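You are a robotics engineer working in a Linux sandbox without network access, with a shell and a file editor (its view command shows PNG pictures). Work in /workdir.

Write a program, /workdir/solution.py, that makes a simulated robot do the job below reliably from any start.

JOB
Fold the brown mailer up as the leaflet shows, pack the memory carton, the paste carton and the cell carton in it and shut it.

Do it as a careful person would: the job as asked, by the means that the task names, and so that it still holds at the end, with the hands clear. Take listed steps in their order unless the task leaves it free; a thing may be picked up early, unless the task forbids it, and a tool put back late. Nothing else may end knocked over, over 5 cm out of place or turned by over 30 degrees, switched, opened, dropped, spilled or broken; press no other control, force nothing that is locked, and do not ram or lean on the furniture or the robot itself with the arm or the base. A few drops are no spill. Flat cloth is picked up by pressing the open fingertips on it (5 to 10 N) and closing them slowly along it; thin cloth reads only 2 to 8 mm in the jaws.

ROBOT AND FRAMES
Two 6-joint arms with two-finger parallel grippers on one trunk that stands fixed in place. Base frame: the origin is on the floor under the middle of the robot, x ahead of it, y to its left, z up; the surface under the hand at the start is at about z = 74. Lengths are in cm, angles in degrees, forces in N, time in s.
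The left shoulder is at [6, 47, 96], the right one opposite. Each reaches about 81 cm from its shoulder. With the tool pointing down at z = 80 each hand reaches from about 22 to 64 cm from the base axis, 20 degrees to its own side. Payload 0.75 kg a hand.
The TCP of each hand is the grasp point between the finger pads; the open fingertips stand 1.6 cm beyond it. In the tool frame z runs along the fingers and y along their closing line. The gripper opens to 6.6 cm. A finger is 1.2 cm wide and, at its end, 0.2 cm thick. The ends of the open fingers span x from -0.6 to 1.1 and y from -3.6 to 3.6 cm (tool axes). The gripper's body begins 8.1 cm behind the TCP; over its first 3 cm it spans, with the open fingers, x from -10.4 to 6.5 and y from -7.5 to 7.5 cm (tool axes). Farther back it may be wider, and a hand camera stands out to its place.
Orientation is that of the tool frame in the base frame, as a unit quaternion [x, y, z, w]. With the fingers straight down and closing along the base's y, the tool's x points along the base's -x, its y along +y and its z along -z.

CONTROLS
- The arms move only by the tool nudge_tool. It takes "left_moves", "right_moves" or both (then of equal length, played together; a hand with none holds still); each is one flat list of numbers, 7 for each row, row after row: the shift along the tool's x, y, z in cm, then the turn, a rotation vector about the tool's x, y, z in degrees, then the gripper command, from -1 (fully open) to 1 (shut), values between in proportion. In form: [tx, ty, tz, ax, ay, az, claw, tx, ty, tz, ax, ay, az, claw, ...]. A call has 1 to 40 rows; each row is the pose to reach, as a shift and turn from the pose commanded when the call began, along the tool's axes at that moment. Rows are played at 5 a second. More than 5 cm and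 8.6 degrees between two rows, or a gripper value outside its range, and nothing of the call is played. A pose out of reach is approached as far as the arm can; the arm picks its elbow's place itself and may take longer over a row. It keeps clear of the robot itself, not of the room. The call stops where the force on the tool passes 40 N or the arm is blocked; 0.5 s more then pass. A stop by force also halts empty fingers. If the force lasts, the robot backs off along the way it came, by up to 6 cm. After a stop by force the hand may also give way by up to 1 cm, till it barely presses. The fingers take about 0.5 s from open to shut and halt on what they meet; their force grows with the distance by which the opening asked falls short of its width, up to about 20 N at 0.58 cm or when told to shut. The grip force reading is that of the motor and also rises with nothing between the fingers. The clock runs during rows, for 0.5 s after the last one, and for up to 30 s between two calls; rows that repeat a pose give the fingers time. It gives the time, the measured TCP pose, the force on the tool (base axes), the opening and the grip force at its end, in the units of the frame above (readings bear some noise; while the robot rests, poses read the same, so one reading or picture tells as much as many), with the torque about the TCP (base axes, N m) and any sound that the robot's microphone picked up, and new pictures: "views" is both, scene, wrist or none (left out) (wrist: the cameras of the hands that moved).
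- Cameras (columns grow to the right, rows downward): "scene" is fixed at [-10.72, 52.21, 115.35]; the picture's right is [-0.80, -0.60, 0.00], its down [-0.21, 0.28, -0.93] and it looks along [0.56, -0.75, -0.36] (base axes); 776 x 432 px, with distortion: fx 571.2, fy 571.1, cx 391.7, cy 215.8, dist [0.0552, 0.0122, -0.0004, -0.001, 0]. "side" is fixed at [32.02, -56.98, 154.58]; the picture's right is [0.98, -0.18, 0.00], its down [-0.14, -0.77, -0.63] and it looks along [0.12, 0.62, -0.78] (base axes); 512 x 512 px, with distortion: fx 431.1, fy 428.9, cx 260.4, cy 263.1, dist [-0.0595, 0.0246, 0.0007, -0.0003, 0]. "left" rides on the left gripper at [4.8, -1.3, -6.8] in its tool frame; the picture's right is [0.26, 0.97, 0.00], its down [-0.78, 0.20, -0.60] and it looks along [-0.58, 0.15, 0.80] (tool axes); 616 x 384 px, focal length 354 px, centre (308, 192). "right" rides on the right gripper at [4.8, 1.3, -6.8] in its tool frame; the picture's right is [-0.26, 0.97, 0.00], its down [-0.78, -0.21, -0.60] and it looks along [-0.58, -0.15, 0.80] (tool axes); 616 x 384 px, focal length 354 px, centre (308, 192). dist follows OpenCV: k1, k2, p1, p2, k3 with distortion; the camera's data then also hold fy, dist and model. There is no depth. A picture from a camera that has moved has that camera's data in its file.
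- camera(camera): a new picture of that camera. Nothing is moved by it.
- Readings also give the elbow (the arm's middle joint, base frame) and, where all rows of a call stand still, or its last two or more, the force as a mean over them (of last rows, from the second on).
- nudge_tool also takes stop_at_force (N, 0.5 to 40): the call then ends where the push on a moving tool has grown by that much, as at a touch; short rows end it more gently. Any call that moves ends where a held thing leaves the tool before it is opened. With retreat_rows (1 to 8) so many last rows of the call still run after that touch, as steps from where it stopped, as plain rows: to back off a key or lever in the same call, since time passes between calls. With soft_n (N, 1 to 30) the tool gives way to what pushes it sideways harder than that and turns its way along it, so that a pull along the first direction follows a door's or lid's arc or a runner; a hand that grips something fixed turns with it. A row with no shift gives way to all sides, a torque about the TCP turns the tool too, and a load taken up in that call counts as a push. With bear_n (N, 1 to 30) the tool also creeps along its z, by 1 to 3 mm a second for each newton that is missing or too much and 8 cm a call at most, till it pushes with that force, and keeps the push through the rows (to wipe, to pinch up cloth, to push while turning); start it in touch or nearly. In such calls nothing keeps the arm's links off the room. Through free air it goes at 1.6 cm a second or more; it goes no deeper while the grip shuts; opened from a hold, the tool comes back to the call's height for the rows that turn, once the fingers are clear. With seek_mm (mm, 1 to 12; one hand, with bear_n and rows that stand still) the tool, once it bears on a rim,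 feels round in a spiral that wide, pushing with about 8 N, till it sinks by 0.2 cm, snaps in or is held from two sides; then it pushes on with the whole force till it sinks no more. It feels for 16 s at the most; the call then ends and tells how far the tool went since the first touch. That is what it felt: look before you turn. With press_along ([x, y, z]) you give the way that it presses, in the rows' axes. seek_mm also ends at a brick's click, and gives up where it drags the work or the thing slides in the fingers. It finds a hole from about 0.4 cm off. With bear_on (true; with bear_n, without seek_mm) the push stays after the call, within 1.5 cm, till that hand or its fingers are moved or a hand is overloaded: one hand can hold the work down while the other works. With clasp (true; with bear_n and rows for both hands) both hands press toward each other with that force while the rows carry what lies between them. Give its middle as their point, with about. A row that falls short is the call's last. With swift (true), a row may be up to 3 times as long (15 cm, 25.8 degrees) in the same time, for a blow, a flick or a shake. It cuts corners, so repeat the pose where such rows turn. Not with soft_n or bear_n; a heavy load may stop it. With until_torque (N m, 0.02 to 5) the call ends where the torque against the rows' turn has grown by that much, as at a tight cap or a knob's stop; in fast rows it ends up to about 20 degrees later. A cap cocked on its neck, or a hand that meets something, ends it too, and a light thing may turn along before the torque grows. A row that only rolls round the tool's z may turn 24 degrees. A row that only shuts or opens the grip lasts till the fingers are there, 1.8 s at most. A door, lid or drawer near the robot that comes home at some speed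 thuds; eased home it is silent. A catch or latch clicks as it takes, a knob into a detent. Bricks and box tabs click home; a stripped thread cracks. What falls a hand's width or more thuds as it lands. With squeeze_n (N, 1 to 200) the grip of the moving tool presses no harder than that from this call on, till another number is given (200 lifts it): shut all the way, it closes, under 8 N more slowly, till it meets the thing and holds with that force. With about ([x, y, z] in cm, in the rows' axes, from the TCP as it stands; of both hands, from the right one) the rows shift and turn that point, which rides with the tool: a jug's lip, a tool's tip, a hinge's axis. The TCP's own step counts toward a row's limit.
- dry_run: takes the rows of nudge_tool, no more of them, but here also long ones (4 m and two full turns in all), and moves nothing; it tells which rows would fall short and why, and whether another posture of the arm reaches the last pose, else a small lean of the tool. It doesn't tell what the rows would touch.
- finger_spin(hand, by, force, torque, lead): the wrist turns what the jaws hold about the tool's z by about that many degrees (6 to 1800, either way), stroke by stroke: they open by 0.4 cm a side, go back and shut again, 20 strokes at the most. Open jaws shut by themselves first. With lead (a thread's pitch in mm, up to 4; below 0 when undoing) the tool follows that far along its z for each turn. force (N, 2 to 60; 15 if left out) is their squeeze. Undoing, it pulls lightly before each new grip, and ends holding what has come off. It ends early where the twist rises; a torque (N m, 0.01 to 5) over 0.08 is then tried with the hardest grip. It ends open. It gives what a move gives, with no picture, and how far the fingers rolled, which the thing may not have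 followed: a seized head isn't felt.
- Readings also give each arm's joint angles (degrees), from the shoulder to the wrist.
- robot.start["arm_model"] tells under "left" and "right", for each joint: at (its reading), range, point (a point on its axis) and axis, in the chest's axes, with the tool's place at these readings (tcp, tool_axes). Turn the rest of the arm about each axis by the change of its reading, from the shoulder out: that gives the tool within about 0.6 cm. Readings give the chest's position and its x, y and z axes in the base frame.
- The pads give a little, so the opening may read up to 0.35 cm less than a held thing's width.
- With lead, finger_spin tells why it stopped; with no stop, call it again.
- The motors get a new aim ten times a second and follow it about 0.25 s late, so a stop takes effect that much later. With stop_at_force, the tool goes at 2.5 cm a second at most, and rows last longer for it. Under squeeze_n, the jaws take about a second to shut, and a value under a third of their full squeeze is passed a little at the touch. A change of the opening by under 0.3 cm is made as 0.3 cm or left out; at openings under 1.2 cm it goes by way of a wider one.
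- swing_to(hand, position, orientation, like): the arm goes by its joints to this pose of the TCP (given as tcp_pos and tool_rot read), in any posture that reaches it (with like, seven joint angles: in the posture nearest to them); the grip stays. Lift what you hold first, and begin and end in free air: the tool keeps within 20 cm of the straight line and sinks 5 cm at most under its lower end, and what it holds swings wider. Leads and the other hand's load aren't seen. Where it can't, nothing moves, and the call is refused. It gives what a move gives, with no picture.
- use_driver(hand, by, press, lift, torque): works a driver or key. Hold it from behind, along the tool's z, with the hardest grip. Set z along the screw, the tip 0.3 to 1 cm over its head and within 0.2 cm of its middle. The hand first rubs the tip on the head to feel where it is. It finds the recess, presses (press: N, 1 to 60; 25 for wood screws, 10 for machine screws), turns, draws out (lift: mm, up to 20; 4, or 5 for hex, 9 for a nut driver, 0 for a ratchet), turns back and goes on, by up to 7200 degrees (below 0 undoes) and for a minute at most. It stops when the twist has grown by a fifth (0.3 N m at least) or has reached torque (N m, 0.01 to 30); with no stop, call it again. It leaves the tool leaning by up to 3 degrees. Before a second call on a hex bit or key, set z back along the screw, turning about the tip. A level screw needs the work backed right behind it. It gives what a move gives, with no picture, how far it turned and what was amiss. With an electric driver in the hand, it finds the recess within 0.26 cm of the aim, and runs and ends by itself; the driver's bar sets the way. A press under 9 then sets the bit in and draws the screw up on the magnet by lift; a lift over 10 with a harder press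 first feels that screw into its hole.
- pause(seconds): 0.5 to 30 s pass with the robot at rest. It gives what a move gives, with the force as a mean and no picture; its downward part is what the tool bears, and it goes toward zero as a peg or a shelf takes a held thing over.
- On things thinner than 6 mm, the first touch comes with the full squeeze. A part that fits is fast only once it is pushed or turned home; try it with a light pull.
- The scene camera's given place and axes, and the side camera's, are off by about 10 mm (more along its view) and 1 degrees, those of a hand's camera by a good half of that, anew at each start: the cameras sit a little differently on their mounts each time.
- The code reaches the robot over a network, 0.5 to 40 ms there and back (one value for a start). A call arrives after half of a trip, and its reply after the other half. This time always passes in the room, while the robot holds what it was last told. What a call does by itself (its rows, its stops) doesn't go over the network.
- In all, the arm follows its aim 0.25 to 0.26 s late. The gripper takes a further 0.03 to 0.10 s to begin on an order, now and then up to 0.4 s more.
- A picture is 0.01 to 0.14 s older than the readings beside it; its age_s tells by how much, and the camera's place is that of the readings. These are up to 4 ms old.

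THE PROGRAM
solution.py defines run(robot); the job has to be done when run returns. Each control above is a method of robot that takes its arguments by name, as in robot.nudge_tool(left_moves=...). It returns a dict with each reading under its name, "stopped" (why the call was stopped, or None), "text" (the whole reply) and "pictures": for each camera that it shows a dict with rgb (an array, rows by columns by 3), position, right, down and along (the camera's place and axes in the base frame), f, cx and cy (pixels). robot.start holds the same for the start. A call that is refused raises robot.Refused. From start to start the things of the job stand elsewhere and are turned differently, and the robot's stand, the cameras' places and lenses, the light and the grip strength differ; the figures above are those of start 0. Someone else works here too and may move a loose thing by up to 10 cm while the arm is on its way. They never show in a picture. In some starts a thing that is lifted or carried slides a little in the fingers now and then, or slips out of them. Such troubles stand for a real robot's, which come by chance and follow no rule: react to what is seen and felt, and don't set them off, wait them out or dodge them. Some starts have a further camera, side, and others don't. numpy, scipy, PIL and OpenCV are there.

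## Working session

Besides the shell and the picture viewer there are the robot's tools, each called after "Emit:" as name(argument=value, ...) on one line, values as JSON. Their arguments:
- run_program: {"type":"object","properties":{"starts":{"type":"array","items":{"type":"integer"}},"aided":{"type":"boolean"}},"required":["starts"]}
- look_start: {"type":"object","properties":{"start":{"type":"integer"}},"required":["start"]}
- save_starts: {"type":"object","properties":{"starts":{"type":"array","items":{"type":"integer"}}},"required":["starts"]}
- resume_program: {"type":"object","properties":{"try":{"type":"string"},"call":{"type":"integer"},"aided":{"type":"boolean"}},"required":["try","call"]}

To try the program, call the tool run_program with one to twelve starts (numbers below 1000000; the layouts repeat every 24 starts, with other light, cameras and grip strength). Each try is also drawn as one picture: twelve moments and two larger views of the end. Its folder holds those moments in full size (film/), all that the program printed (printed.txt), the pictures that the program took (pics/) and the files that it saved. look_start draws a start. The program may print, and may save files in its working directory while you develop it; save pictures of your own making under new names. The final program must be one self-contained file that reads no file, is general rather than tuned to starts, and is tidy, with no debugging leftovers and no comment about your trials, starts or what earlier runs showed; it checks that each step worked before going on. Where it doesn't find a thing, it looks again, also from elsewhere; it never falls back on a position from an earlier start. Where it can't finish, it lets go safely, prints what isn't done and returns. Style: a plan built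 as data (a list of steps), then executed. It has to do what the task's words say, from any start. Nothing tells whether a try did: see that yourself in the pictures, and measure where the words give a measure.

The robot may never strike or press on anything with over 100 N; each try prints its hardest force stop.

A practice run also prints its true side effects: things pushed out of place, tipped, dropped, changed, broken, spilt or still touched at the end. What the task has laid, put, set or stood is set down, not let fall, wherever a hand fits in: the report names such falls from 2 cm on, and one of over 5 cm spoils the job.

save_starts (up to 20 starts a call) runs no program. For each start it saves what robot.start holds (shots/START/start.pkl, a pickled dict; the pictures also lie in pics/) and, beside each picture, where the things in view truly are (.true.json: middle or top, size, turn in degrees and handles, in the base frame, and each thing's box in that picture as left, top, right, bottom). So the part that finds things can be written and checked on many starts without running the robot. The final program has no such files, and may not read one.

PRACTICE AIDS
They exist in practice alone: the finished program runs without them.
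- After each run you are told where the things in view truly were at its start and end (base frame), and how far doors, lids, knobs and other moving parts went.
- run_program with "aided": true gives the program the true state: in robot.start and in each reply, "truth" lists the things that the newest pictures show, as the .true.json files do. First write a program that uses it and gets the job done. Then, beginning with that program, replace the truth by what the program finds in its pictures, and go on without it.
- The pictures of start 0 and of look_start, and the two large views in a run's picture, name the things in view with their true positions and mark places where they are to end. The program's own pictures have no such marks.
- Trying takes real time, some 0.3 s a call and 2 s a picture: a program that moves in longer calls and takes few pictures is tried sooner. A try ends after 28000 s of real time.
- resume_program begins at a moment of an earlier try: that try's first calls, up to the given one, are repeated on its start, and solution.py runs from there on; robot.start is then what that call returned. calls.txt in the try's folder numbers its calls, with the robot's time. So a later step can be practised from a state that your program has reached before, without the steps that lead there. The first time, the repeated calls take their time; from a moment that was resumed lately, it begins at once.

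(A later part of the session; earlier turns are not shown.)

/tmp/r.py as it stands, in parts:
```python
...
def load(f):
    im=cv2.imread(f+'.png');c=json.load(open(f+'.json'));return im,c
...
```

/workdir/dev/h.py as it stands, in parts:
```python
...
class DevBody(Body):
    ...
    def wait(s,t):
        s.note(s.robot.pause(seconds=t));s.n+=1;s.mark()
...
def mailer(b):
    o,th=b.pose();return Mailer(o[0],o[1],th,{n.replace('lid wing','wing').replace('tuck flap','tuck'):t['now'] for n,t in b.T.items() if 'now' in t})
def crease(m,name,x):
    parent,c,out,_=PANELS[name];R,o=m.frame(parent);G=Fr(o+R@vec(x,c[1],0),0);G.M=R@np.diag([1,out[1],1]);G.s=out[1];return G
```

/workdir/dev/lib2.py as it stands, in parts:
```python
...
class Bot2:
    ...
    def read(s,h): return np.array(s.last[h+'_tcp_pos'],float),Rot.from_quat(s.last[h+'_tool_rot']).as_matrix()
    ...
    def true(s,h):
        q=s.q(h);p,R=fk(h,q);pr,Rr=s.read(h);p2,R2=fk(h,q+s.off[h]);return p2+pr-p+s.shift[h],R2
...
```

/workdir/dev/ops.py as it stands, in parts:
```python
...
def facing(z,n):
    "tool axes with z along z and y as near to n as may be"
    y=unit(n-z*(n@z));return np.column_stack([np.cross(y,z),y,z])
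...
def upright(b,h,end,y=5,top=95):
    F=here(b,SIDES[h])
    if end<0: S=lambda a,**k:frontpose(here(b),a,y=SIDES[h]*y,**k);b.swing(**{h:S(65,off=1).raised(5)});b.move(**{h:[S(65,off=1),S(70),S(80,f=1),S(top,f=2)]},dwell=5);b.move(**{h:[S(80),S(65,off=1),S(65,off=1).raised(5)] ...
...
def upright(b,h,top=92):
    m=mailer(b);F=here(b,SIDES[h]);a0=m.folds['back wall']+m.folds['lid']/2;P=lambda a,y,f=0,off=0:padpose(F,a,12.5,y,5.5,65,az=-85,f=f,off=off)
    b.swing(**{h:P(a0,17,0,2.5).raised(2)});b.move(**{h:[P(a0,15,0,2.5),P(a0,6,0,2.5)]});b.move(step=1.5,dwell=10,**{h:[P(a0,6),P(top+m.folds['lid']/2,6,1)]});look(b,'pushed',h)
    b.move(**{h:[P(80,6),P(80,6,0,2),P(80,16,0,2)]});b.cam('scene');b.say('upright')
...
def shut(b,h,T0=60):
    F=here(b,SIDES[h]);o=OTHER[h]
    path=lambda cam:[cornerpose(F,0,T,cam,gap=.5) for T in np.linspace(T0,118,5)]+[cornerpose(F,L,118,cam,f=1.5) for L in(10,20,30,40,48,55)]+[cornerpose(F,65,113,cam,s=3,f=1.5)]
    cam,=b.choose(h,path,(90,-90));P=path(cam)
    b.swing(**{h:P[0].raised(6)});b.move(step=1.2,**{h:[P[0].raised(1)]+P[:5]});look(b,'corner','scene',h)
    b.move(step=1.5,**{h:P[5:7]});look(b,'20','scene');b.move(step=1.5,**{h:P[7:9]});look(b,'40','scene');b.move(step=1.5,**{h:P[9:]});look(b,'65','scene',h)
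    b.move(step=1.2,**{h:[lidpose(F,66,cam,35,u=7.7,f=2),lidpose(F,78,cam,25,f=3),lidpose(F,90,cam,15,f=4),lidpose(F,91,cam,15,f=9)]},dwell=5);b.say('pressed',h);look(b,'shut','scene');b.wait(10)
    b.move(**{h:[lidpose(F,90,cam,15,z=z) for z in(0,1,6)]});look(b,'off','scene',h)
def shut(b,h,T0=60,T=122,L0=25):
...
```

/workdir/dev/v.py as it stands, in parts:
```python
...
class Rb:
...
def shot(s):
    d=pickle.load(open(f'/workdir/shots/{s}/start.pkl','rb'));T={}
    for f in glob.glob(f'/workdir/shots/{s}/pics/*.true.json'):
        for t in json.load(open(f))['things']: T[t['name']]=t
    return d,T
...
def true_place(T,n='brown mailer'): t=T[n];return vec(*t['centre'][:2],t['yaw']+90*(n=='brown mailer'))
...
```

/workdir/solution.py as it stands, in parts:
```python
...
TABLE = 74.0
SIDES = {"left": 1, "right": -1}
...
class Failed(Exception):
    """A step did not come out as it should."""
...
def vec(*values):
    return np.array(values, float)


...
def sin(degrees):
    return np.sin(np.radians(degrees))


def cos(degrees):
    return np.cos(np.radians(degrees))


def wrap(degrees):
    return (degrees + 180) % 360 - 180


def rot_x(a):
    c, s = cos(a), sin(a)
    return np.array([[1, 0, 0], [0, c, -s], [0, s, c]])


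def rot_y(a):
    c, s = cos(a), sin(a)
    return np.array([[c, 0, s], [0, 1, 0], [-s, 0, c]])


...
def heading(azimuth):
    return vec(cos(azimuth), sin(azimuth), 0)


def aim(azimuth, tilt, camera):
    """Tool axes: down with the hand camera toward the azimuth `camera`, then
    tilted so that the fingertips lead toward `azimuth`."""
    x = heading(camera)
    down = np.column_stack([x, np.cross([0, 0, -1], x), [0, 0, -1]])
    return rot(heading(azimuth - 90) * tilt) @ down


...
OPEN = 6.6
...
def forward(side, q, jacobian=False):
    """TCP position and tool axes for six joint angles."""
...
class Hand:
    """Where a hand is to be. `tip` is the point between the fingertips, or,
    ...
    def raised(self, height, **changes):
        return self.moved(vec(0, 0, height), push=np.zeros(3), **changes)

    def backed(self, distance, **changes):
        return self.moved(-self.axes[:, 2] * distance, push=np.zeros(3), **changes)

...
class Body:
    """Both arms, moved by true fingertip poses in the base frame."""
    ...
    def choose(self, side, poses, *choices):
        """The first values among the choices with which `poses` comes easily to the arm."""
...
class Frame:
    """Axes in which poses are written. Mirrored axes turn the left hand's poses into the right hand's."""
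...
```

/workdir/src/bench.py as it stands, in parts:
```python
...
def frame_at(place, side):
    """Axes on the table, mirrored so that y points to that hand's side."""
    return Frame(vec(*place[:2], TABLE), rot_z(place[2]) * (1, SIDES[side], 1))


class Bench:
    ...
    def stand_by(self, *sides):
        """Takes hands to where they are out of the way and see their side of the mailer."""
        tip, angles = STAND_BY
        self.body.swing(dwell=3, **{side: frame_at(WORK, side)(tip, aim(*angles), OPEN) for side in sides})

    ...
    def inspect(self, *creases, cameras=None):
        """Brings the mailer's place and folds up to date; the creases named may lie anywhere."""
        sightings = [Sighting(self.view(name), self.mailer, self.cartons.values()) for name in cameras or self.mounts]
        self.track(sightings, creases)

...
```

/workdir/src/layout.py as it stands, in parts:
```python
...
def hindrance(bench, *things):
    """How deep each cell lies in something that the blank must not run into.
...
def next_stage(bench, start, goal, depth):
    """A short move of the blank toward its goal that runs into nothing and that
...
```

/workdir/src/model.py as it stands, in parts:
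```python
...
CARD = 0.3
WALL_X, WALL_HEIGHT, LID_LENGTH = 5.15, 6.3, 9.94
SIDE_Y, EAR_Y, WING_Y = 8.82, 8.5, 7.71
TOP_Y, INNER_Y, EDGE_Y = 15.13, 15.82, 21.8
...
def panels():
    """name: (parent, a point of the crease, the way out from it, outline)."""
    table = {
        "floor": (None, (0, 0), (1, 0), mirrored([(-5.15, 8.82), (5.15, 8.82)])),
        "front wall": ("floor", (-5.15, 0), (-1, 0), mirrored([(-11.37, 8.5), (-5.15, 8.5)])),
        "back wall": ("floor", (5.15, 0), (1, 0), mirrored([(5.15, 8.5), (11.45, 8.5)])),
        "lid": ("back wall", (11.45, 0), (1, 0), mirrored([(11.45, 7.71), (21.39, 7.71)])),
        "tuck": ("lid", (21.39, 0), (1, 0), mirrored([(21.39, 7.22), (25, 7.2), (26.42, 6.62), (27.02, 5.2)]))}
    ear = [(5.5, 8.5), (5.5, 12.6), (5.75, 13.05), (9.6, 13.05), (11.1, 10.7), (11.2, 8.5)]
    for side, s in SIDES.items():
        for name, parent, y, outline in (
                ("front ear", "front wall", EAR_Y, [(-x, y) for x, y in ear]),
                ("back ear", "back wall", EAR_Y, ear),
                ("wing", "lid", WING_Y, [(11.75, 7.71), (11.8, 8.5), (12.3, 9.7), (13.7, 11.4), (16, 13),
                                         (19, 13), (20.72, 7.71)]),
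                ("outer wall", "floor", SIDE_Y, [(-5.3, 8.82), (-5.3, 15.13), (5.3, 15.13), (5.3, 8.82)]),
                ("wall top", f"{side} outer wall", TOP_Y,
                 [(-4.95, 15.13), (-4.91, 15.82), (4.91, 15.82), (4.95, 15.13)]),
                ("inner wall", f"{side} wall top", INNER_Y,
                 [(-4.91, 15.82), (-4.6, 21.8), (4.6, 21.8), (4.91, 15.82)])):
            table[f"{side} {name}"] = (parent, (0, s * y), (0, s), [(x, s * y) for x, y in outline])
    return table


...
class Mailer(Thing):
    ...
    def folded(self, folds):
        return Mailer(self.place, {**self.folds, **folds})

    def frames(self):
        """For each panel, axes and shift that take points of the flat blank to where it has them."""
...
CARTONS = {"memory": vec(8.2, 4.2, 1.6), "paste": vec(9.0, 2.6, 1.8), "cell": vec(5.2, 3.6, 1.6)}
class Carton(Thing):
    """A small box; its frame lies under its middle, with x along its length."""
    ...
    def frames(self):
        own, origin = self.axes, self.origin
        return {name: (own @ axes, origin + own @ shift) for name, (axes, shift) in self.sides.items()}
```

View /workdir/runs/057_start20/film.png

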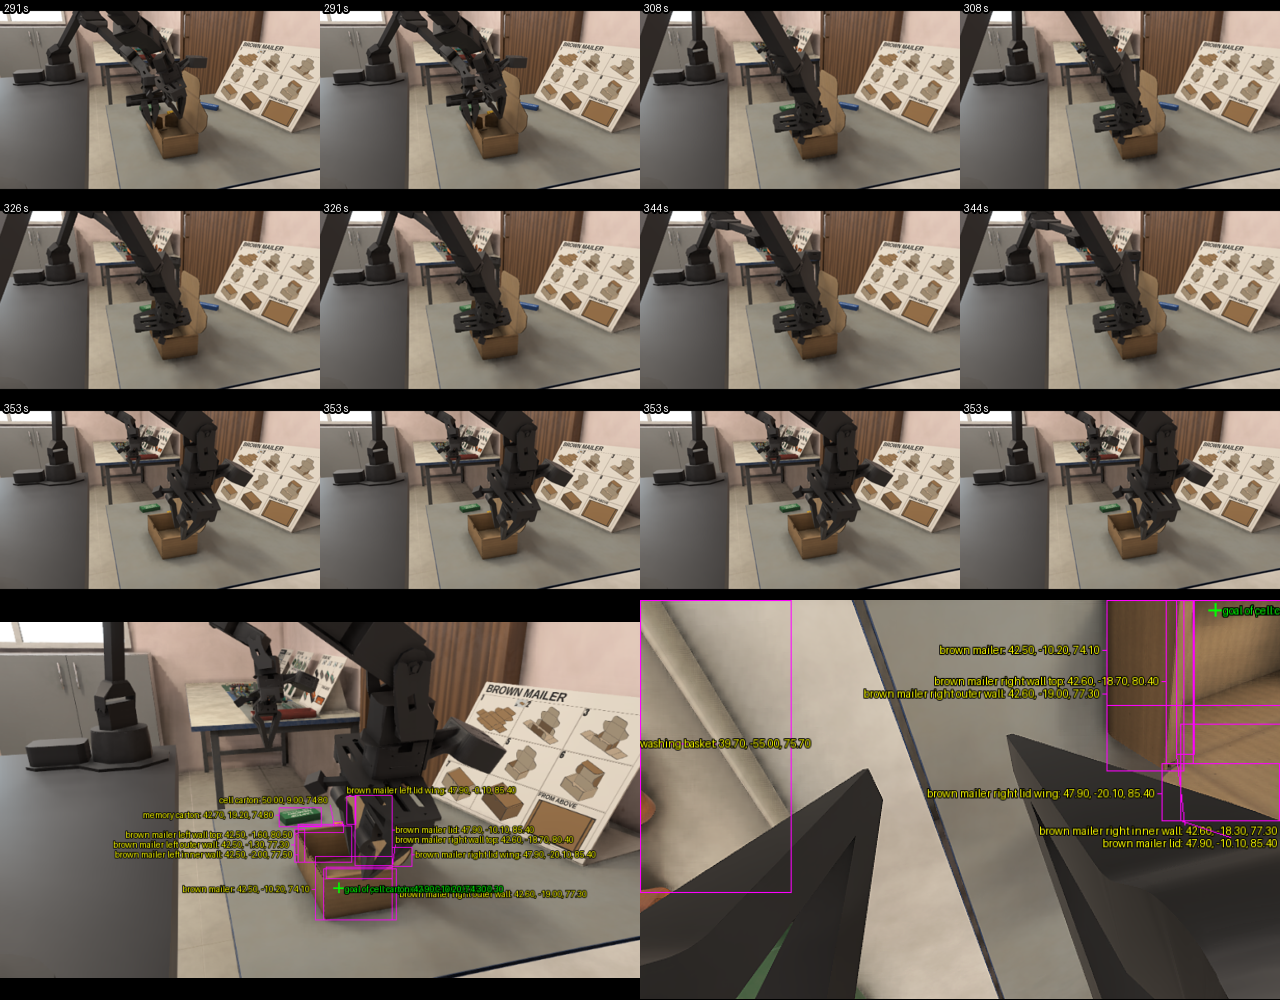

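```bash
cd /workdir; cat /tmp/t2.py; cat > /tmp/g.py <<'E'
exec(open('/workdir/dev/v.py').read())
for s in range(24):
    d,T=shot(s);body=Body(Rb(d));out=f'{s:2d} '
    for n in CARTONS:
        t=T[n+' carton'];c=Carton(n,true_place(T,n+' carton'))
        res=''
        for side in SIDES:
            def P(lean,flip):
                az=c.place[2]+flip;g=Hand(c.origin+vec(0,0,.35),aim(az,lean,az),6.6);return [g,g.raised(4)]
            try: res+=f"{side[0]}{body.choose(side,P,(8,16,0,-10,25,-20,35,-30,45,-40),(0,180))[0]:<4}"
            except Failed: res+=side[0]+'--  '
        out+=f"{n[0]}({c.place[0]:.0f},{c.place[1]:3.0f},{c.place[2]%180:3.0f}) {res}| "
    print(out)
E
python3 /tmp/g.py
```

```text
exec(open('/workdir/dev/v.py').read())
D=pickle.load(open('/tmp/D.pkl','rb'));ims=[]
for s,(B,V,T) in D.items():
    if s in(0,3,15,21): continue
    t0=time.time();th=[B.mailer,*B.cartons.values()];B.table,B.tables=bare_tables(V,th[0],th[1:]);B.flat_place,B.box_place=work_places(B)
    route=[B.mailer.place[:3]];depth=hindrance(B);o=''
    while len(route)<9 and not near(route[-1],B.flat_place):
        p,h=next_stage(B,route[-1],B.flat_place,depth);route.append(p);o+=f' {len(h)}:{p.round().astype(int).tolist()}'+('!%.1f'%d if (d:=look_up(depth,laid_out(outline(B.mailer),np.linspace(route[-2],p,6)[1:])).max())>.6 else '')
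    w=work_area(B);print(s,B.flat_place[:2],o.replace(', ',','),round(time.time()-t0,1))
    im=np.zeros((*w.shape,3),np.uint8);im[...,1]=80*B.table+80*B.tables;im[w,0]=255
    for t in th[1:]+[B.mailer.at(*B.flat_place)]: im[footprint(t),2]=255
    im=im[::-1,::-1].copy();cv2.putText(im,str(s),(3,16),0,.6,(255,255,255),2);ims.append(im)
tile(ims,6)
 0 m(50, 13, 21) l8   r--  | p(38, 14,  9) l8   r--  | c(57, -0,  2) l--  r--  | 
 1 m(36, 14,108) l8   r--  | p(42, 14, 94) l8   r--  | c(62, 12, 92) l--  r--  | 
 2 m(36, 15,  0) l8   r--  | p(40,  4,103) l8   r16  | c(54,  4,126) l-20 r--  | 
 3 m(35, 19, 90) l8   r--  | p(58,  9, 45) l--  r--  | c(46, 20, 23) l8   r--  | 
 4 m(37, 11, 15) l8   r45  | p(47,  9, 93) l8   r--  | c(57,  3, 68) l--  r--  | 
 5 m(61,  6, 73) l--  r--  | p(39,  8,157) l8   r--  | c(48, 11, 86) l8   r--  | 
 6 m(40, 20,137) l8   r--  | p(58, 10, 21) l35  r--  | c(49, 12, 95) l8   r--  | 
 7 m(27,  2,147) l8   r8   | p(38, -2, 93) l8   r8   | c(55, -9, 73) l--  r16  | 
 8 m(38, 18,  6) l8   r--  | p(50, 16,102) l8   r--  | c(64, 16,175) l25  r--  | 
 9 m(30,  2, 68) l8   r8   | p(41,  3, 59) l8   r-10 | c(50, 10, 67) l8   r45  | 
10 m(61, 12, 62) l--  r--  | p(46, 12,109) l8   r--  | c(48,  1,152) l-20 r--  | 
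11 m(26, -6,119) l0   r16  | p(36,  3, 82) l8   r-10 | c(49, -0, 79) l35  r25  | 
12 m(41, 12,132) l8   r--  | p(55,  4,132) l-30 r--  | c(52, 14, 36) l8   r--  | 
13 m(37, -1,130) l0   r8   | p(56, -3, 89) l--  r45  | c(46, -6, 93) l35  r8   | 
14 m(56,  7, 24) l--  r--  | p(33, 13, 51) l8   r35  | c(44, 12, 44) l8   r45  | 
15 m(56, -2,168) l45  r--  | p(38,  4, 24) l8   r8   | c(26, -9,146) l-10 r8   | 
16 m(37, 24,114) l8   r--  | p(32, 14, 53) l8   r35  | c(58, 15, 92) l16  r--  | 
17 m(36, 12,146) l8   r--  | p(52, 11,168) l16  r--  | c(50, -2, 62) l--  r-20 | 
18 m(30, -6,165) l-10 r8   | p(38,  4, 52) l8   r-10 | c(55, -6, 76) l--  r25  | 
19 m(53,  5,116) l25  r--  | p(39, 13, 42) l8   r-40 | c(31,  5,108) l8   r8   | 
20 m(43, 19,  9) l8   r--  | p(68, 13,131) l45  r--  | c(49,  9, 88) l8   r--  | 
21 m(28, -2, 27) l8   r8   | p(51, -4,102) l-40 r35  | c(60, -5,  3) l--  r45  | 
22 m(50, -0,168) l25  r--  | p(46, 10,168) l8   r--  | c(59, 13,  2) l16  r--  | 
23 m(31, -1, 70) l8   r8   | p(43, -6,170) l-40 r8   | c(58, -7, 68) l--  r35  | 
```

```bash
cd /workdir; cat > src/fold.py <<'E'


# ---------------------------------------------------------------- a hand at work

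class Worker:
    """One hand. Poses about the mailer are written for the left hand; the right one mirrors them."""

    def __init__(self, bench, side):
        self.bench, self.side, self.body, self.arm = bench, side, bench.body, bench.body[side]

    def pose(self, *args, **options):
        return frame_at(self.bench.mailer.place, self.side)(*args, **options)

    def move(self, *poses, **options):
        self.body.move(**options, **{self.side: list(poses)})

    def swing(self, pose, dwell=0):
        self.body.swing(dwell, **{self.side: pose})

    def choose(self, poses, *choices, **options):
        return self.body.choose(self.side, poses, *choices, **options)

    def own(self, panel):
        return f"{self.side} {panel}"

    def approach(self, pose):
        """Goes to a pose near the mailer. Unless the other hand holds it, it may have been moved meanwhile."""
        self.swing(pose, dwell=0 if self.bench.holder else 2)
        if not self.bench.holder:
            self.bench.confirm(self.side)

    def withdraw(self, expected):
        """Stands by, and sees what has become of the creases that were worked."""
        self.bench.stand_by(self.side)
        self.bench.inspect(expected)

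    def touch(self, pose, force, step=0.4):
        self.move(pose.raised(1.6))
        self.move(pose.raised(0.5), pose.pushing(force), step=step, dwell=1)

    def let_go(self):
        """Comes away from whatever the hand touches or pinches."""
        hand = self.arm.goal
        if hand.tip[2] < TABLE + STAND_BY[0][2] - 1 or hand.shut or self.arm.width < 1:
            loose = hand.opened(min(self.arm.width + 3, OPEN) if hand.shut else hand.width)
            back = 3 if hand.shut else 0
            self.move(hand.raised(0), loose, loose, loose.backed(back).raised(2),
                      loose.backed(back + 2).raised(7), squeeze=200)
        self.bench.stand_by(self.side)


def release(bench):
    if bench.holder:
        worker, bench.holder = bench.holder[0], None
        worker.let_go()


def steer(bench, goal):
    """One stage of the blank's way to a place, with fingertips that press on it."""
    body, force = bench.body, 9
    end, ways = next_stage(bench, bench.mailer.place[:3], goal, hindrance(bench, *bench.cartons.values()))
    body.swing(2, **{side: way[0].raised(6) for side, way in ways.items()})
    bench.confirm(*ways)
    body.move(**{side: way[0].raised(1.5) for side, way in ways.items()})
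    body.move(step=0.4, dwell=1, **{side: [way[0].raised(0.5), way[0].pushing(force)] for side, way in ways.items()})
    body.move(step=1, dwell=1, **{side: [
        replace(hand, push=force * (ahead / max(2 * np.linalg.norm(ahead), 0.2) - (0, 0, 1)))
        for hand, ahead in zip(way, np.gradient([hand.tip for hand in way], axis=0))] for side, way in ways.items()})
    body.move(**{side: [way[-1].pushing(force), way[-1].raised(0.7), way[-1].raised(6)] for side, way in ways.items()})
    bench.mailer.place[:3] = end
    bench.stand_by(*ways)
    bench.inspect()


# ---------------------------------------------------------------- folding
# Folded card springs back, so each crease is bent well past its place and kept there a while.

ENDS = {"back": 1, "front": -1}
EAR_LENGTH = 4.55


class Folder(Worker):
    """The holds and strokes that make the box."""

    def hold(self, way):
        release(self.bench)
        way(self)
        self.bench.holder = self, way
        self.bench.inspect()

    def press(self, spot, angles, force):
        self.approach(self.pose((*spot, 6), aim(*angles)))
        self.touch(self.pose((*spot, 0.35), aim(*angles)), force)

    def press_floor(self):
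        self.press((-1.5, 1), (-80, 45, 10), 14)

    def press_side(self):
        self.press((1, 13.5), (-90, 43, 180), 18)

    def wall_grip(self, width, part=0.0, place=None):
        """Jaws round the front wall, `part` of the way from upright to how it leans."""
        frame = frame_at(self.bench.mailer.place if place is None else place, self.side)
        lean = part * 5 * cos(self.bench.folds["front wall"])
        return frame((-WALL_X - lean, 3, 4.2), aim(-90, 40, 90), width, shut=width <= CARD)

    def pinch_wall(self, force=8):
        grip = self.wall_grip
        self.approach(grip(4, 1).raised(9))
        self.move(grip(4, 1).raised(3), grip(4, 1), grip(2.5, 0.5), grip(1.5))
        self.move(grip(CARD), dwell=3)
        self.move(grip(CARD).pushing(force), dwell=1)
        if not 0.1 < self.arm.width < 0.7:
            raise Failed("the front wall isn't between the fingers")

    def drag_box(self, goal):
        self.pinch_wall(force=0)
        start = self.bench.mailer.place[:3]
        places = np.linspace(start, start + (*(goal - start)[:2], wrap(goal[2] - start[2])), 6)
        self.move(*(self.wall_grip(CARD, place=place) for place in places), step=1, turn=4, dwell=3)
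        self.bench.mailer.place[:3] = goal
        self.let_go()
        self.bench.inspect()

    def ear_frame(self, end, x, wall=None):
        """Axes on the crease of an ear: y out along the flat ear, z off its wall."""
        name, sign = f"{end} wall", SIDES[self.side]
        axes, shift = self.bench.mailer.folded({} if wall is None else {name: wall}).frames()[name]
        return Frame(shift + axes @ vec(x * ENDS[end], EAR_Y * sign, 0), axes * (1, sign, 1))

    def scoop_ear(self, end):
        """One fingertip stands on the crease; the other takes the ear's edge and turns it up."""
        def pose(lean, angle=-3, shut=False):
            axes = rot_x(angle) @ rot_y(-lean) @ aim(90, 0, 180)
            return self.ear_frame(end, 8)((0, -0.4, CARD), axes, EAR_LENGTH + 0.4 if shut else OPEN, -1, shut=shut)

        pose = partial(pose, *self.choose(lambda lean: [pose(lean), pose(lean, 44, True)], (0, 5, 10, 15, -8)))
        self.approach(pose().raised(6))
        self.touch(pose(), 8, step=0.3)
        self.move(pose(shut=True).pushing(8), dwell=6, squeeze=5)
        self.move(pose(44, True).pushing(8), turn=7.5)
        loose = replace(pose(44), width=OPEN)
        self.move(loose.raised(1), loose.raised(1), loose.raised(6), squeeze=200)
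        self.withdraw({self.own(f"{end} ear"): 17})

    def lift_wall(self, end):
        """Slips a finger under the bent ear, pinches it, and lifts its wall by it."""
        ear, wall = (self.bench.folds[name] for name in (self.own(f"{end} ear"), f"{end} wall"))
        along, top, rest = aim(-90, 40, 180)[:, 2], 65, 29

        def edge(angle):
            return vec(0, EAR_LENGTH * cos(angle), CARD / 2 + EAR_LENGTH * sin(angle))

        def under(x, pitch, angle=ear, out=0.0, up=0.0):
            tip = edge(angle) + along * min((edge(ear)[2] - CARD) / cos(40), 2) + (0, out, up)
            return self.ear_frame(end, x)(tip, aim(-90, 40, 180) @ rot_y(pitch * ENDS[end]), 3.3, 1)

        def grip(x, pitch, angle, width=CARD, force=0.0):
            return self.ear_frame(end, x, angle)((0, 1.22, 1.6), aim(-90, 40, 180) @ rot_y(pitch * ENDS[end]),
                                                 width, 0, (0, 0, force), width <= CARD)

        way = self.choose(lambda *way: [under(*way, out=2.2), grip(*way, wall), grip(*way, top)],
                          (8.2, 7.2), (25, 18, 10, 2))
        under, grip = partial(under, *way), partial(grip, *way)
        self.approach(under(out=2.2, up=6))
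        self.move(under(out=2.2, up=1.5))
        self.move(under(out=2.2, up=0.3), under(out=1.2), under(out=-0.3),
                  *(under(angle) for angle in (25, 35) if angle > ear), grip(wall, 2), step=0.7)
        self.move(grip(wall), dwell=3)
        self.move(*(grip(angle, force=4) for angle in np.linspace(wall + 7, top, 9)), dwell=1)
        self.move(*(grip(top + (rest - top) * part, force=4 - 4 * part) for part in np.linspace(0, 1, 6)))
        loose = grip(rest, 2.5)
        self.move(loose, loose, loose.backed(4), loose.backed(4).raised(5))
        self.withdraw({f"{end} wall": 28, self.own(f"{end} ear"): 25})

    def fork(self, angle, force=0.0, y=None, gap=0.0, low=True, width=4.0):
        """Open jaws round the side of the lid, whose back rests on one fingertip."""
        radius = 8.6 if low else np.interp(angle, (30, 88, 114), (18, 18.6, 8.6))
        y = np.interp(angle, (60, 90), (6.2 if low else 4, 6.2)) if y is None else y
        along = aim(np.interp(angle, (30, 88, 114, 143), (-70, -90, -82, -80)),
                    np.interp(angle, (88, 114, 143), (64, 58, 56)), 0)[:, 2]
        normal = vec(-sin(angle), 0, cos(angle))
        tip = vec(WALL_X + radius * cos(angle), y, CARD / 2 + radius * sin(angle)) - (CARD / 2 + gap) * normal
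        return self.pose(tip, facing(along, normal), width, -1, normal * force)

    def sweep_back(self, top=143, seconds=15):
        """Leads the back wall over by the lid: far out while it is low, near its crease from upright on."""
        folds = self.bench.folds
        low = folds["back wall"] > 55
        start = folds["back wall"] + folds["lid"] * (0.3 if low else 0.65)
        fork = partial(self.fork, low=low, width=5 if top < 100 else 4)
        self.approach(fork(start, y=17 if low else 12, gap=2).raised(4))
        self.move(fork(start, y=15 if low else 11, gap=2), fork(start, gap=2), fork(start))
        self.move(*(fork(angle, min((angle - start) / 20, np.interp(angle, (90, 114, 140), (1.5, 2.8, 4))))
                    for angle in np.linspace(start, top, 2 + int((top - start) / 7))), step=2)
        self.body.wait(seconds)
        self.move(*(fork(angle, (angle - 83) / 25, low=True) for angle in np.linspace(top, 83, 2 + (top - 83) // 9)),
                  fork(83, gap=2, low=True), fork(83, y=16, gap=2, low=True))
        self.withdraw({"back wall": 86, "lid": 0})

    def sweep_front(self, top=143, seconds=10):
        """The shut fingers push the front wall over from outside."""
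        def pose(angle, force=0.0, gap=0.0):
            x, z = ((6.22 * cos(angle) + 0.45, 6.22 * sin(angle) - 1.3) if angle <= 90 else
                    (4.9 * cos(angle) + 0.45 * sin(angle), 4.9 * sin(angle) - 0.35 * cos(angle)))
            return self.pose((-WALL_X - x - gap, -5, CARD / 2 + z), aim(0, 22, 180),
                             push=force * vec(sin(angle), 0, cos(angle)))

        start = self.bench.folds["front wall"]
        self.approach(pose(start, gap=1).raised(7))
        self.move(pose(start, gap=1))
        self.move(*(pose(angle, min(4, (angle - start) / 9)) for angle in np.linspace(start, top, 12)))
        self.body.wait(seconds)
        self.move(*(pose(angle, (angle - 85) / 17) for angle in np.linspace(top, 85, 5)[1:]),
                  pose(78, gap=1), pose(78, gap=1).raised(9))
        self.withdraw({"front wall": 84})

    def fold_ear(self, end):
        """The shut fingers lead an ear in about its crease. The back wall gives way meanwhile."""
        sign, top = ENDS[end], 162 if end == "back" else 138
        hinge = 5.3 + 3.2 * cos(self.bench.folds[f"{end} wall"])

        def pose(angle, force=0.0, gap=0.55, radius=None):
            radius = radius or np.interp(angle, (30, 100), (3.6, 3))
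            x = np.interp(angle, (60, 130), (hinge, 6.4)) if end == "back" else hinge
            azimuth = np.interp(angle, (30, 110), (-90, -72)) if end == "back" else -90
            tip = sign * (x - radius * sin(angle) + gap * cos(angle)), EAR_Y + radius * cos(angle) + 0.3 * sin(angle), 3.2
            return self.pose(tip, aim(azimuth, 58, azimuth - 90), push=-force * vec(sign * cos(angle), sin(angle), 0))

        self.approach(pose(0, gap=2, radius=7).raised(4))
        self.move(pose(0, gap=1.8, radius=6.5), pose(0, gap=1.5))
        self.move(*(pose(angle, 2) for angle in (0, 20, 40, 60, *np.linspace(75, top, 6))), step=1.2)
        self.body.wait(8)
        self.move(*map(pose, (135, 120, 105, 85, 65)), pose(65).backed(6), pose(65).backed(7).raised(6), step=1.2)
        self.withdraw({self.own(f"{end} ear"): 86, f"{end} wall": 68 if end == "back" else 87})

    def lift_side(self):
        """A finger pad takes the flat side's outer edge and lifts it by friction."""
        def pose(y, z, inward=0.0, down=0.0):
            return self.pose((-2.5, y, z), aim(-90, 20, 180), 3, 1, (0, -inward, -down))

        def arc(angle, force=0.0, out=0.0):
            radius = np.interp(angle, (0, 3, 6, 10, 15, 22, 30, 60), (12.98, 12.96, 12.9, 12.75, 12.5, 12.2, 12, 11.8))
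            return pose(SIDE_Y + radius * cos(angle) + out, 0.1 + radius * sin(angle),
                        force * cos(angle), force * sin(angle) / 2)

        self.approach(pose(EDGE_Y + 1.2, 6))
        self.touch(pose(EDGE_Y + 1.2, 0.1), 2)
        self.move(pose(EDGE_Y + 1, 0.1, 1.5, 2), pose(EDGE_Y, 0.1, 1.5, 2), pose(EDGE_Y, 0.1, 4, 2), step=0.3, dwell=1)
        self.move(*(arc(angle, 4) for angle in (1, 3, 6, 10, 15, 22, 30, 41, 52, 63, 74)), dwell=5)
        self.move(arc(59, out=1.2), arc(44, out=2.5), arc(29, out=3.7), arc(29, out=3.7).raised(4))
        self.withdraw({self.own("outer wall"): 32})

    def roll_pose(self, outer, top, inner, force=2.5, gap=0.0):
        """One fingertip on the inner wall's back; the other comes to lie outside the outer wall."""
        angle = outer + top + inner
        along = np.interp(angle, (55, 140, 200, 235), (3.2, 3.2, 4, 4.2))
        y, z, _ = (vec(SIDE_Y, CARD / 2, 0) + (TOP_Y - SIDE_Y) * heading(outer) + (INNER_Y - TOP_Y) * heading(outer + top)
                   + along * heading(angle) + (CARD / 2 + 0.26 * max(sin(angle), 0) + gap) * heading(angle - 90))
        axes = rot_y(np.interp(angle, (55, 150), (0, -21))) @ aim(-90, np.interp(angle, (55, 120, 200, 250), (45, 32, 14, 0)), 180)
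        return self.pose((-0.7, y, max(z, CARD)), axes, np.interp(angle, (125, 170, 195, 225), (0, 6, 6, 4.4)), -1,
                         force * vec(0, -sin(angle), cos(angle)))

    def roll_side(self):
        """Rolls the side wall up and over the ears, pinches it flat and slides its tab home."""
        def pinch(y, z, tilt, width, force, shut=True):
            return self.pose((-0.7, y, z), rot_y(-21) @ aim(-90, tilt, 180), width, -1, (0, force, 0), shut)

        creases, roll = [self.own(name) for name in ("outer wall", "wall top", "inner wall")], self.roll_pose
        start, clicks = vec(*(self.bench.folds[name] for name in creases)), self.body.clicks
        self.approach(roll(*start, gap=5).raised(8))
        self.move(roll(*start, gap=3.5).raised(2), roll(*start, 0, 1.5))
        self.move(*(roll(*start + vec(91 - start[0], 8, 8) * part, 1.5 * part) for part in np.linspace(0, 1, 5)), step=1.5)
        self.move(*(roll(91, top, 12) for top in (45, 60, 75, 85)), step=1.5)
        self.move(*(roll(91, 90, inner) for inner in (20, 32, 45)), step=1)
        self.move(pinch(5.4, 2.7, 0, 4, 2, False), pinch(6.3, 2.1, -6, 2.9, 3, False), step=1)
        self.move(pinch(6.6, 2.1, -6, 2.4, 3), dwell=3)
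        self.move(pinch(7.6, 2.6, 0, 1.4, 5), pinch(8, 3, 5, 1, 5), turn=3, dwell=3)
        self.move(pinch(8, 2.6, 0, 1, 0), dwell=1)
        self.move(pinch(8, 2.6, 0, 1, 0), dwell=3, squeeze=7)
        self.move(pinch(8, 1.4, 0, 1, 0).pushing(16), step=0.3, dwell=3)
        loose = self.arm.goal.opened(3)
        self.move(loose, loose, loose.backed(7), loose.backed(7).raised(4), squeeze=200)
        if self.body.clicks > clicks:
            self.bench.locked.add(self.side)
        self.withdraw(dict(zip(creases, (90, 88, 92))))

    def seat_side(self):
        """Presses on the rolled wall's top till its tab clicks into the slot."""
        top, clicks = self.pose((0, 8.5, 6.7), rot_y(-21) @ aim(-90, 0, 180)), self.body.clicks
        self.approach(top.raised(6))
        self.touch(top, 10)
        self.move(top.pushing(14), dwell=3)
        self.move(top.raised(1), top.raised(6))
        self.withdraw({})
        if self.body.clicks > clicks or self.bench.folds[self.own("outer wall")] > 84:
            self.bench.locked.add(self.side)

    def fold_wing(self):
        def pose(angle, force=0.0, gap=0.55, radius=4.3):
            azimuth = np.interp(angle, (20, 110), (-90, -70))
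            tip = WALL_X - radius * sin(angle) + gap * cos(angle), WING_Y + radius * cos(angle) + 0.4 * sin(angle), 11.6
            return self.pose(tip, aim(azimuth, 75, azimuth - 90), push=-force * heading(angle))

        self.approach(pose(0, gap=2, radius=9))
        self.move(pose(0, gap=2))
        self.move(*(pose(angle, 2.7) for angle in np.linspace(0, 165, 13)), step=1.3)
        self.body.wait(8)
        self.move(*map(pose, (150, 130, 110, 90, 75)), pose(75).backed(5), step=1.5)
        self.withdraw({self.own("wing"): 100})

    def fold_tuck(self):
        """Pinches the tuck from above and turns it forward."""
        def pose(lid, tuck, force=0.0, width=CARD, along=2.0):
            axes = aim(0, lid + tuck + min(force, tuck), 90)
            return self.pose(on_tuck(lid, tuck, along), axes, width, shut=width <= CARD).pushing(force)

        lid, tuck, top = self.bench.folds["lid"], self.bench.folds["tuck"], 96
        self.approach(pose(lid, tuck, width=4, along=8))
        self.move(pose(lid, tuck, width=4))
        self.move(pose(lid, tuck), dwell=3)
        self.move(*(pose(*angles, 6) for angles in np.linspace((lid, tuck), (-3, top), 14)))
        self.body.wait(10)
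        self.move(pose(-2, 90, 4), pose(-1, 75, 2), pose(0, 60))
        loose = pose(0, 60, width=4)
        self.move(loose, loose, loose.backed(7))
        self.withdraw({"tuck": 55, "lid": 0})

    def shut_lid(self):
        """Open jaws straddle the corner of lid and tuck, bend the tuck in and lead it
        behind the front wall; then the fingertip that rests on the lid presses it shut."""
        def corner(lid, tuck, gap, force):
            tilt, spot = max(0, lid - 25), on_tuck(lid, tuck, 3.8, CARD / 2)
            depth = CARD / 2 - (spot - on_tuck(lid, tuck, 0)) @ vec(cos(lid), 0, sin(lid))
            return self.pose(spot, aim(0, tilt, 90), depth / cos(lid - tilt) + gap, -1).pushing(force)

        def on_lid(lid, tilt, width, force):
            return self.pose(on_tuck(lid, 0, 6.5 - LID_LENGTH, CARD / 2), aim(0, tilt, 90), width, 1,
                             -force * vec(cos(lid), 0, sin(lid)))

        tucks = np.linspace(self.bench.folds["tuck"] + 5, 118, 5)
        self.approach(corner(0, tucks[0], 0.6, 0).raised(6))
        self.move(corner(0, tucks[0], 0.6, 0).raised(1),
                  *(corner(0, tuck, 0.6, force) for tuck, force in zip(tucks, (0, 3, 4, 5, 6))),
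                  *(corner(lid, 120, 0.4, 6) for lid in (8, 16, 25)), step=1.2)
        self.move(corner(25, 122, -0.2, 4), squeeze=11, dwell=3)
        self.move(*(corner(lid, 122, -0.2, 4) for lid in (35, 45, 52, 59, 64)), step=1.5)
        self.move(on_lid(75, 25, 4.5, 4), on_lid(76, 8, OPEN, 5), on_lid(80, 8, OPEN, 7), on_lid(90, 8, OPEN, 12),
                  step=1.2, squeeze=200, dwell=5)
        self.body.wait(5)
        self.move(*(on_lid(90, 8, OPEN, 0).raised(height) for height in (0, 1, 6)))
        self.withdraw({"lid": 91, "tuck": 89})


def on_tuck(lid, tuck, along, off=0.0):
    """A point `along` the tuck from its crease and `off` its back, with the back wall upright."""
    def way(angle):
        return vec(-sin(angle), 0, cos(angle))

    return (vec(WALL_X, 0, CARD / 2 + WALL_HEIGHT) + LID_LENGTH * way(lid)
            + along * way(lid + tuck) + off * way(lid + tuck - 90))
E
python3 - <<'E'
import numpy as np
exec(open('/workdir/src/core.py').read())
print(aim(0,20,90).round(2), aim(0,20,-90).round(2))
E
python3 - <<'E'
import json,glob
for s in (7,13,20):
  T={}
  for f in glob.glob(f'/workdir/shots/{s}/pics/*.true.json'):
    for t in json.load(open(f))['things']: T[t['name']]=t
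  for n,t in T.items():
    if 'mailer' not in n: print(s,n,t['centre'],t.get('size'))
E
```

```text
[[ 0.    0.94  0.34]
 [ 1.   -0.    0.  ]
 [ 0.    0.34 -0.94]] [[ 0.   -0.94  0.34]
 [-1.   -0.    0.  ]
 [-0.   -0.34 -0.94]]
7 memory carton [27.0, 2.5, 74.8] [8.2, 4.2, 1.6]
7 paste carton [38.1, -2.0, 74.9] [9.0, 2.6, 1.8]
7 cell carton [55.1, -9.4, 74.8] [5.2, 3.6, 1.6]
13 memory carton [36.7, -1.4, 74.8] [8.2, 4.2, 1.6]
13 paste carton [55.8, -3.4, 74.9] [9.0, 2.6, 1.8]
13 cell carton [46.1, -6.4, 74.8] [5.2, 3.6, 1.6]
20 memory carton [42.7, 19.2, 74.8] [8.2, 4.2, 1.6]
20 paste carton [67.5, 13.2, 74.9] [9.0, 2.6, 1.8]
20 cell carton [48.7, 9.3, 74.8] [5.2, 3.6, 1.6]
```

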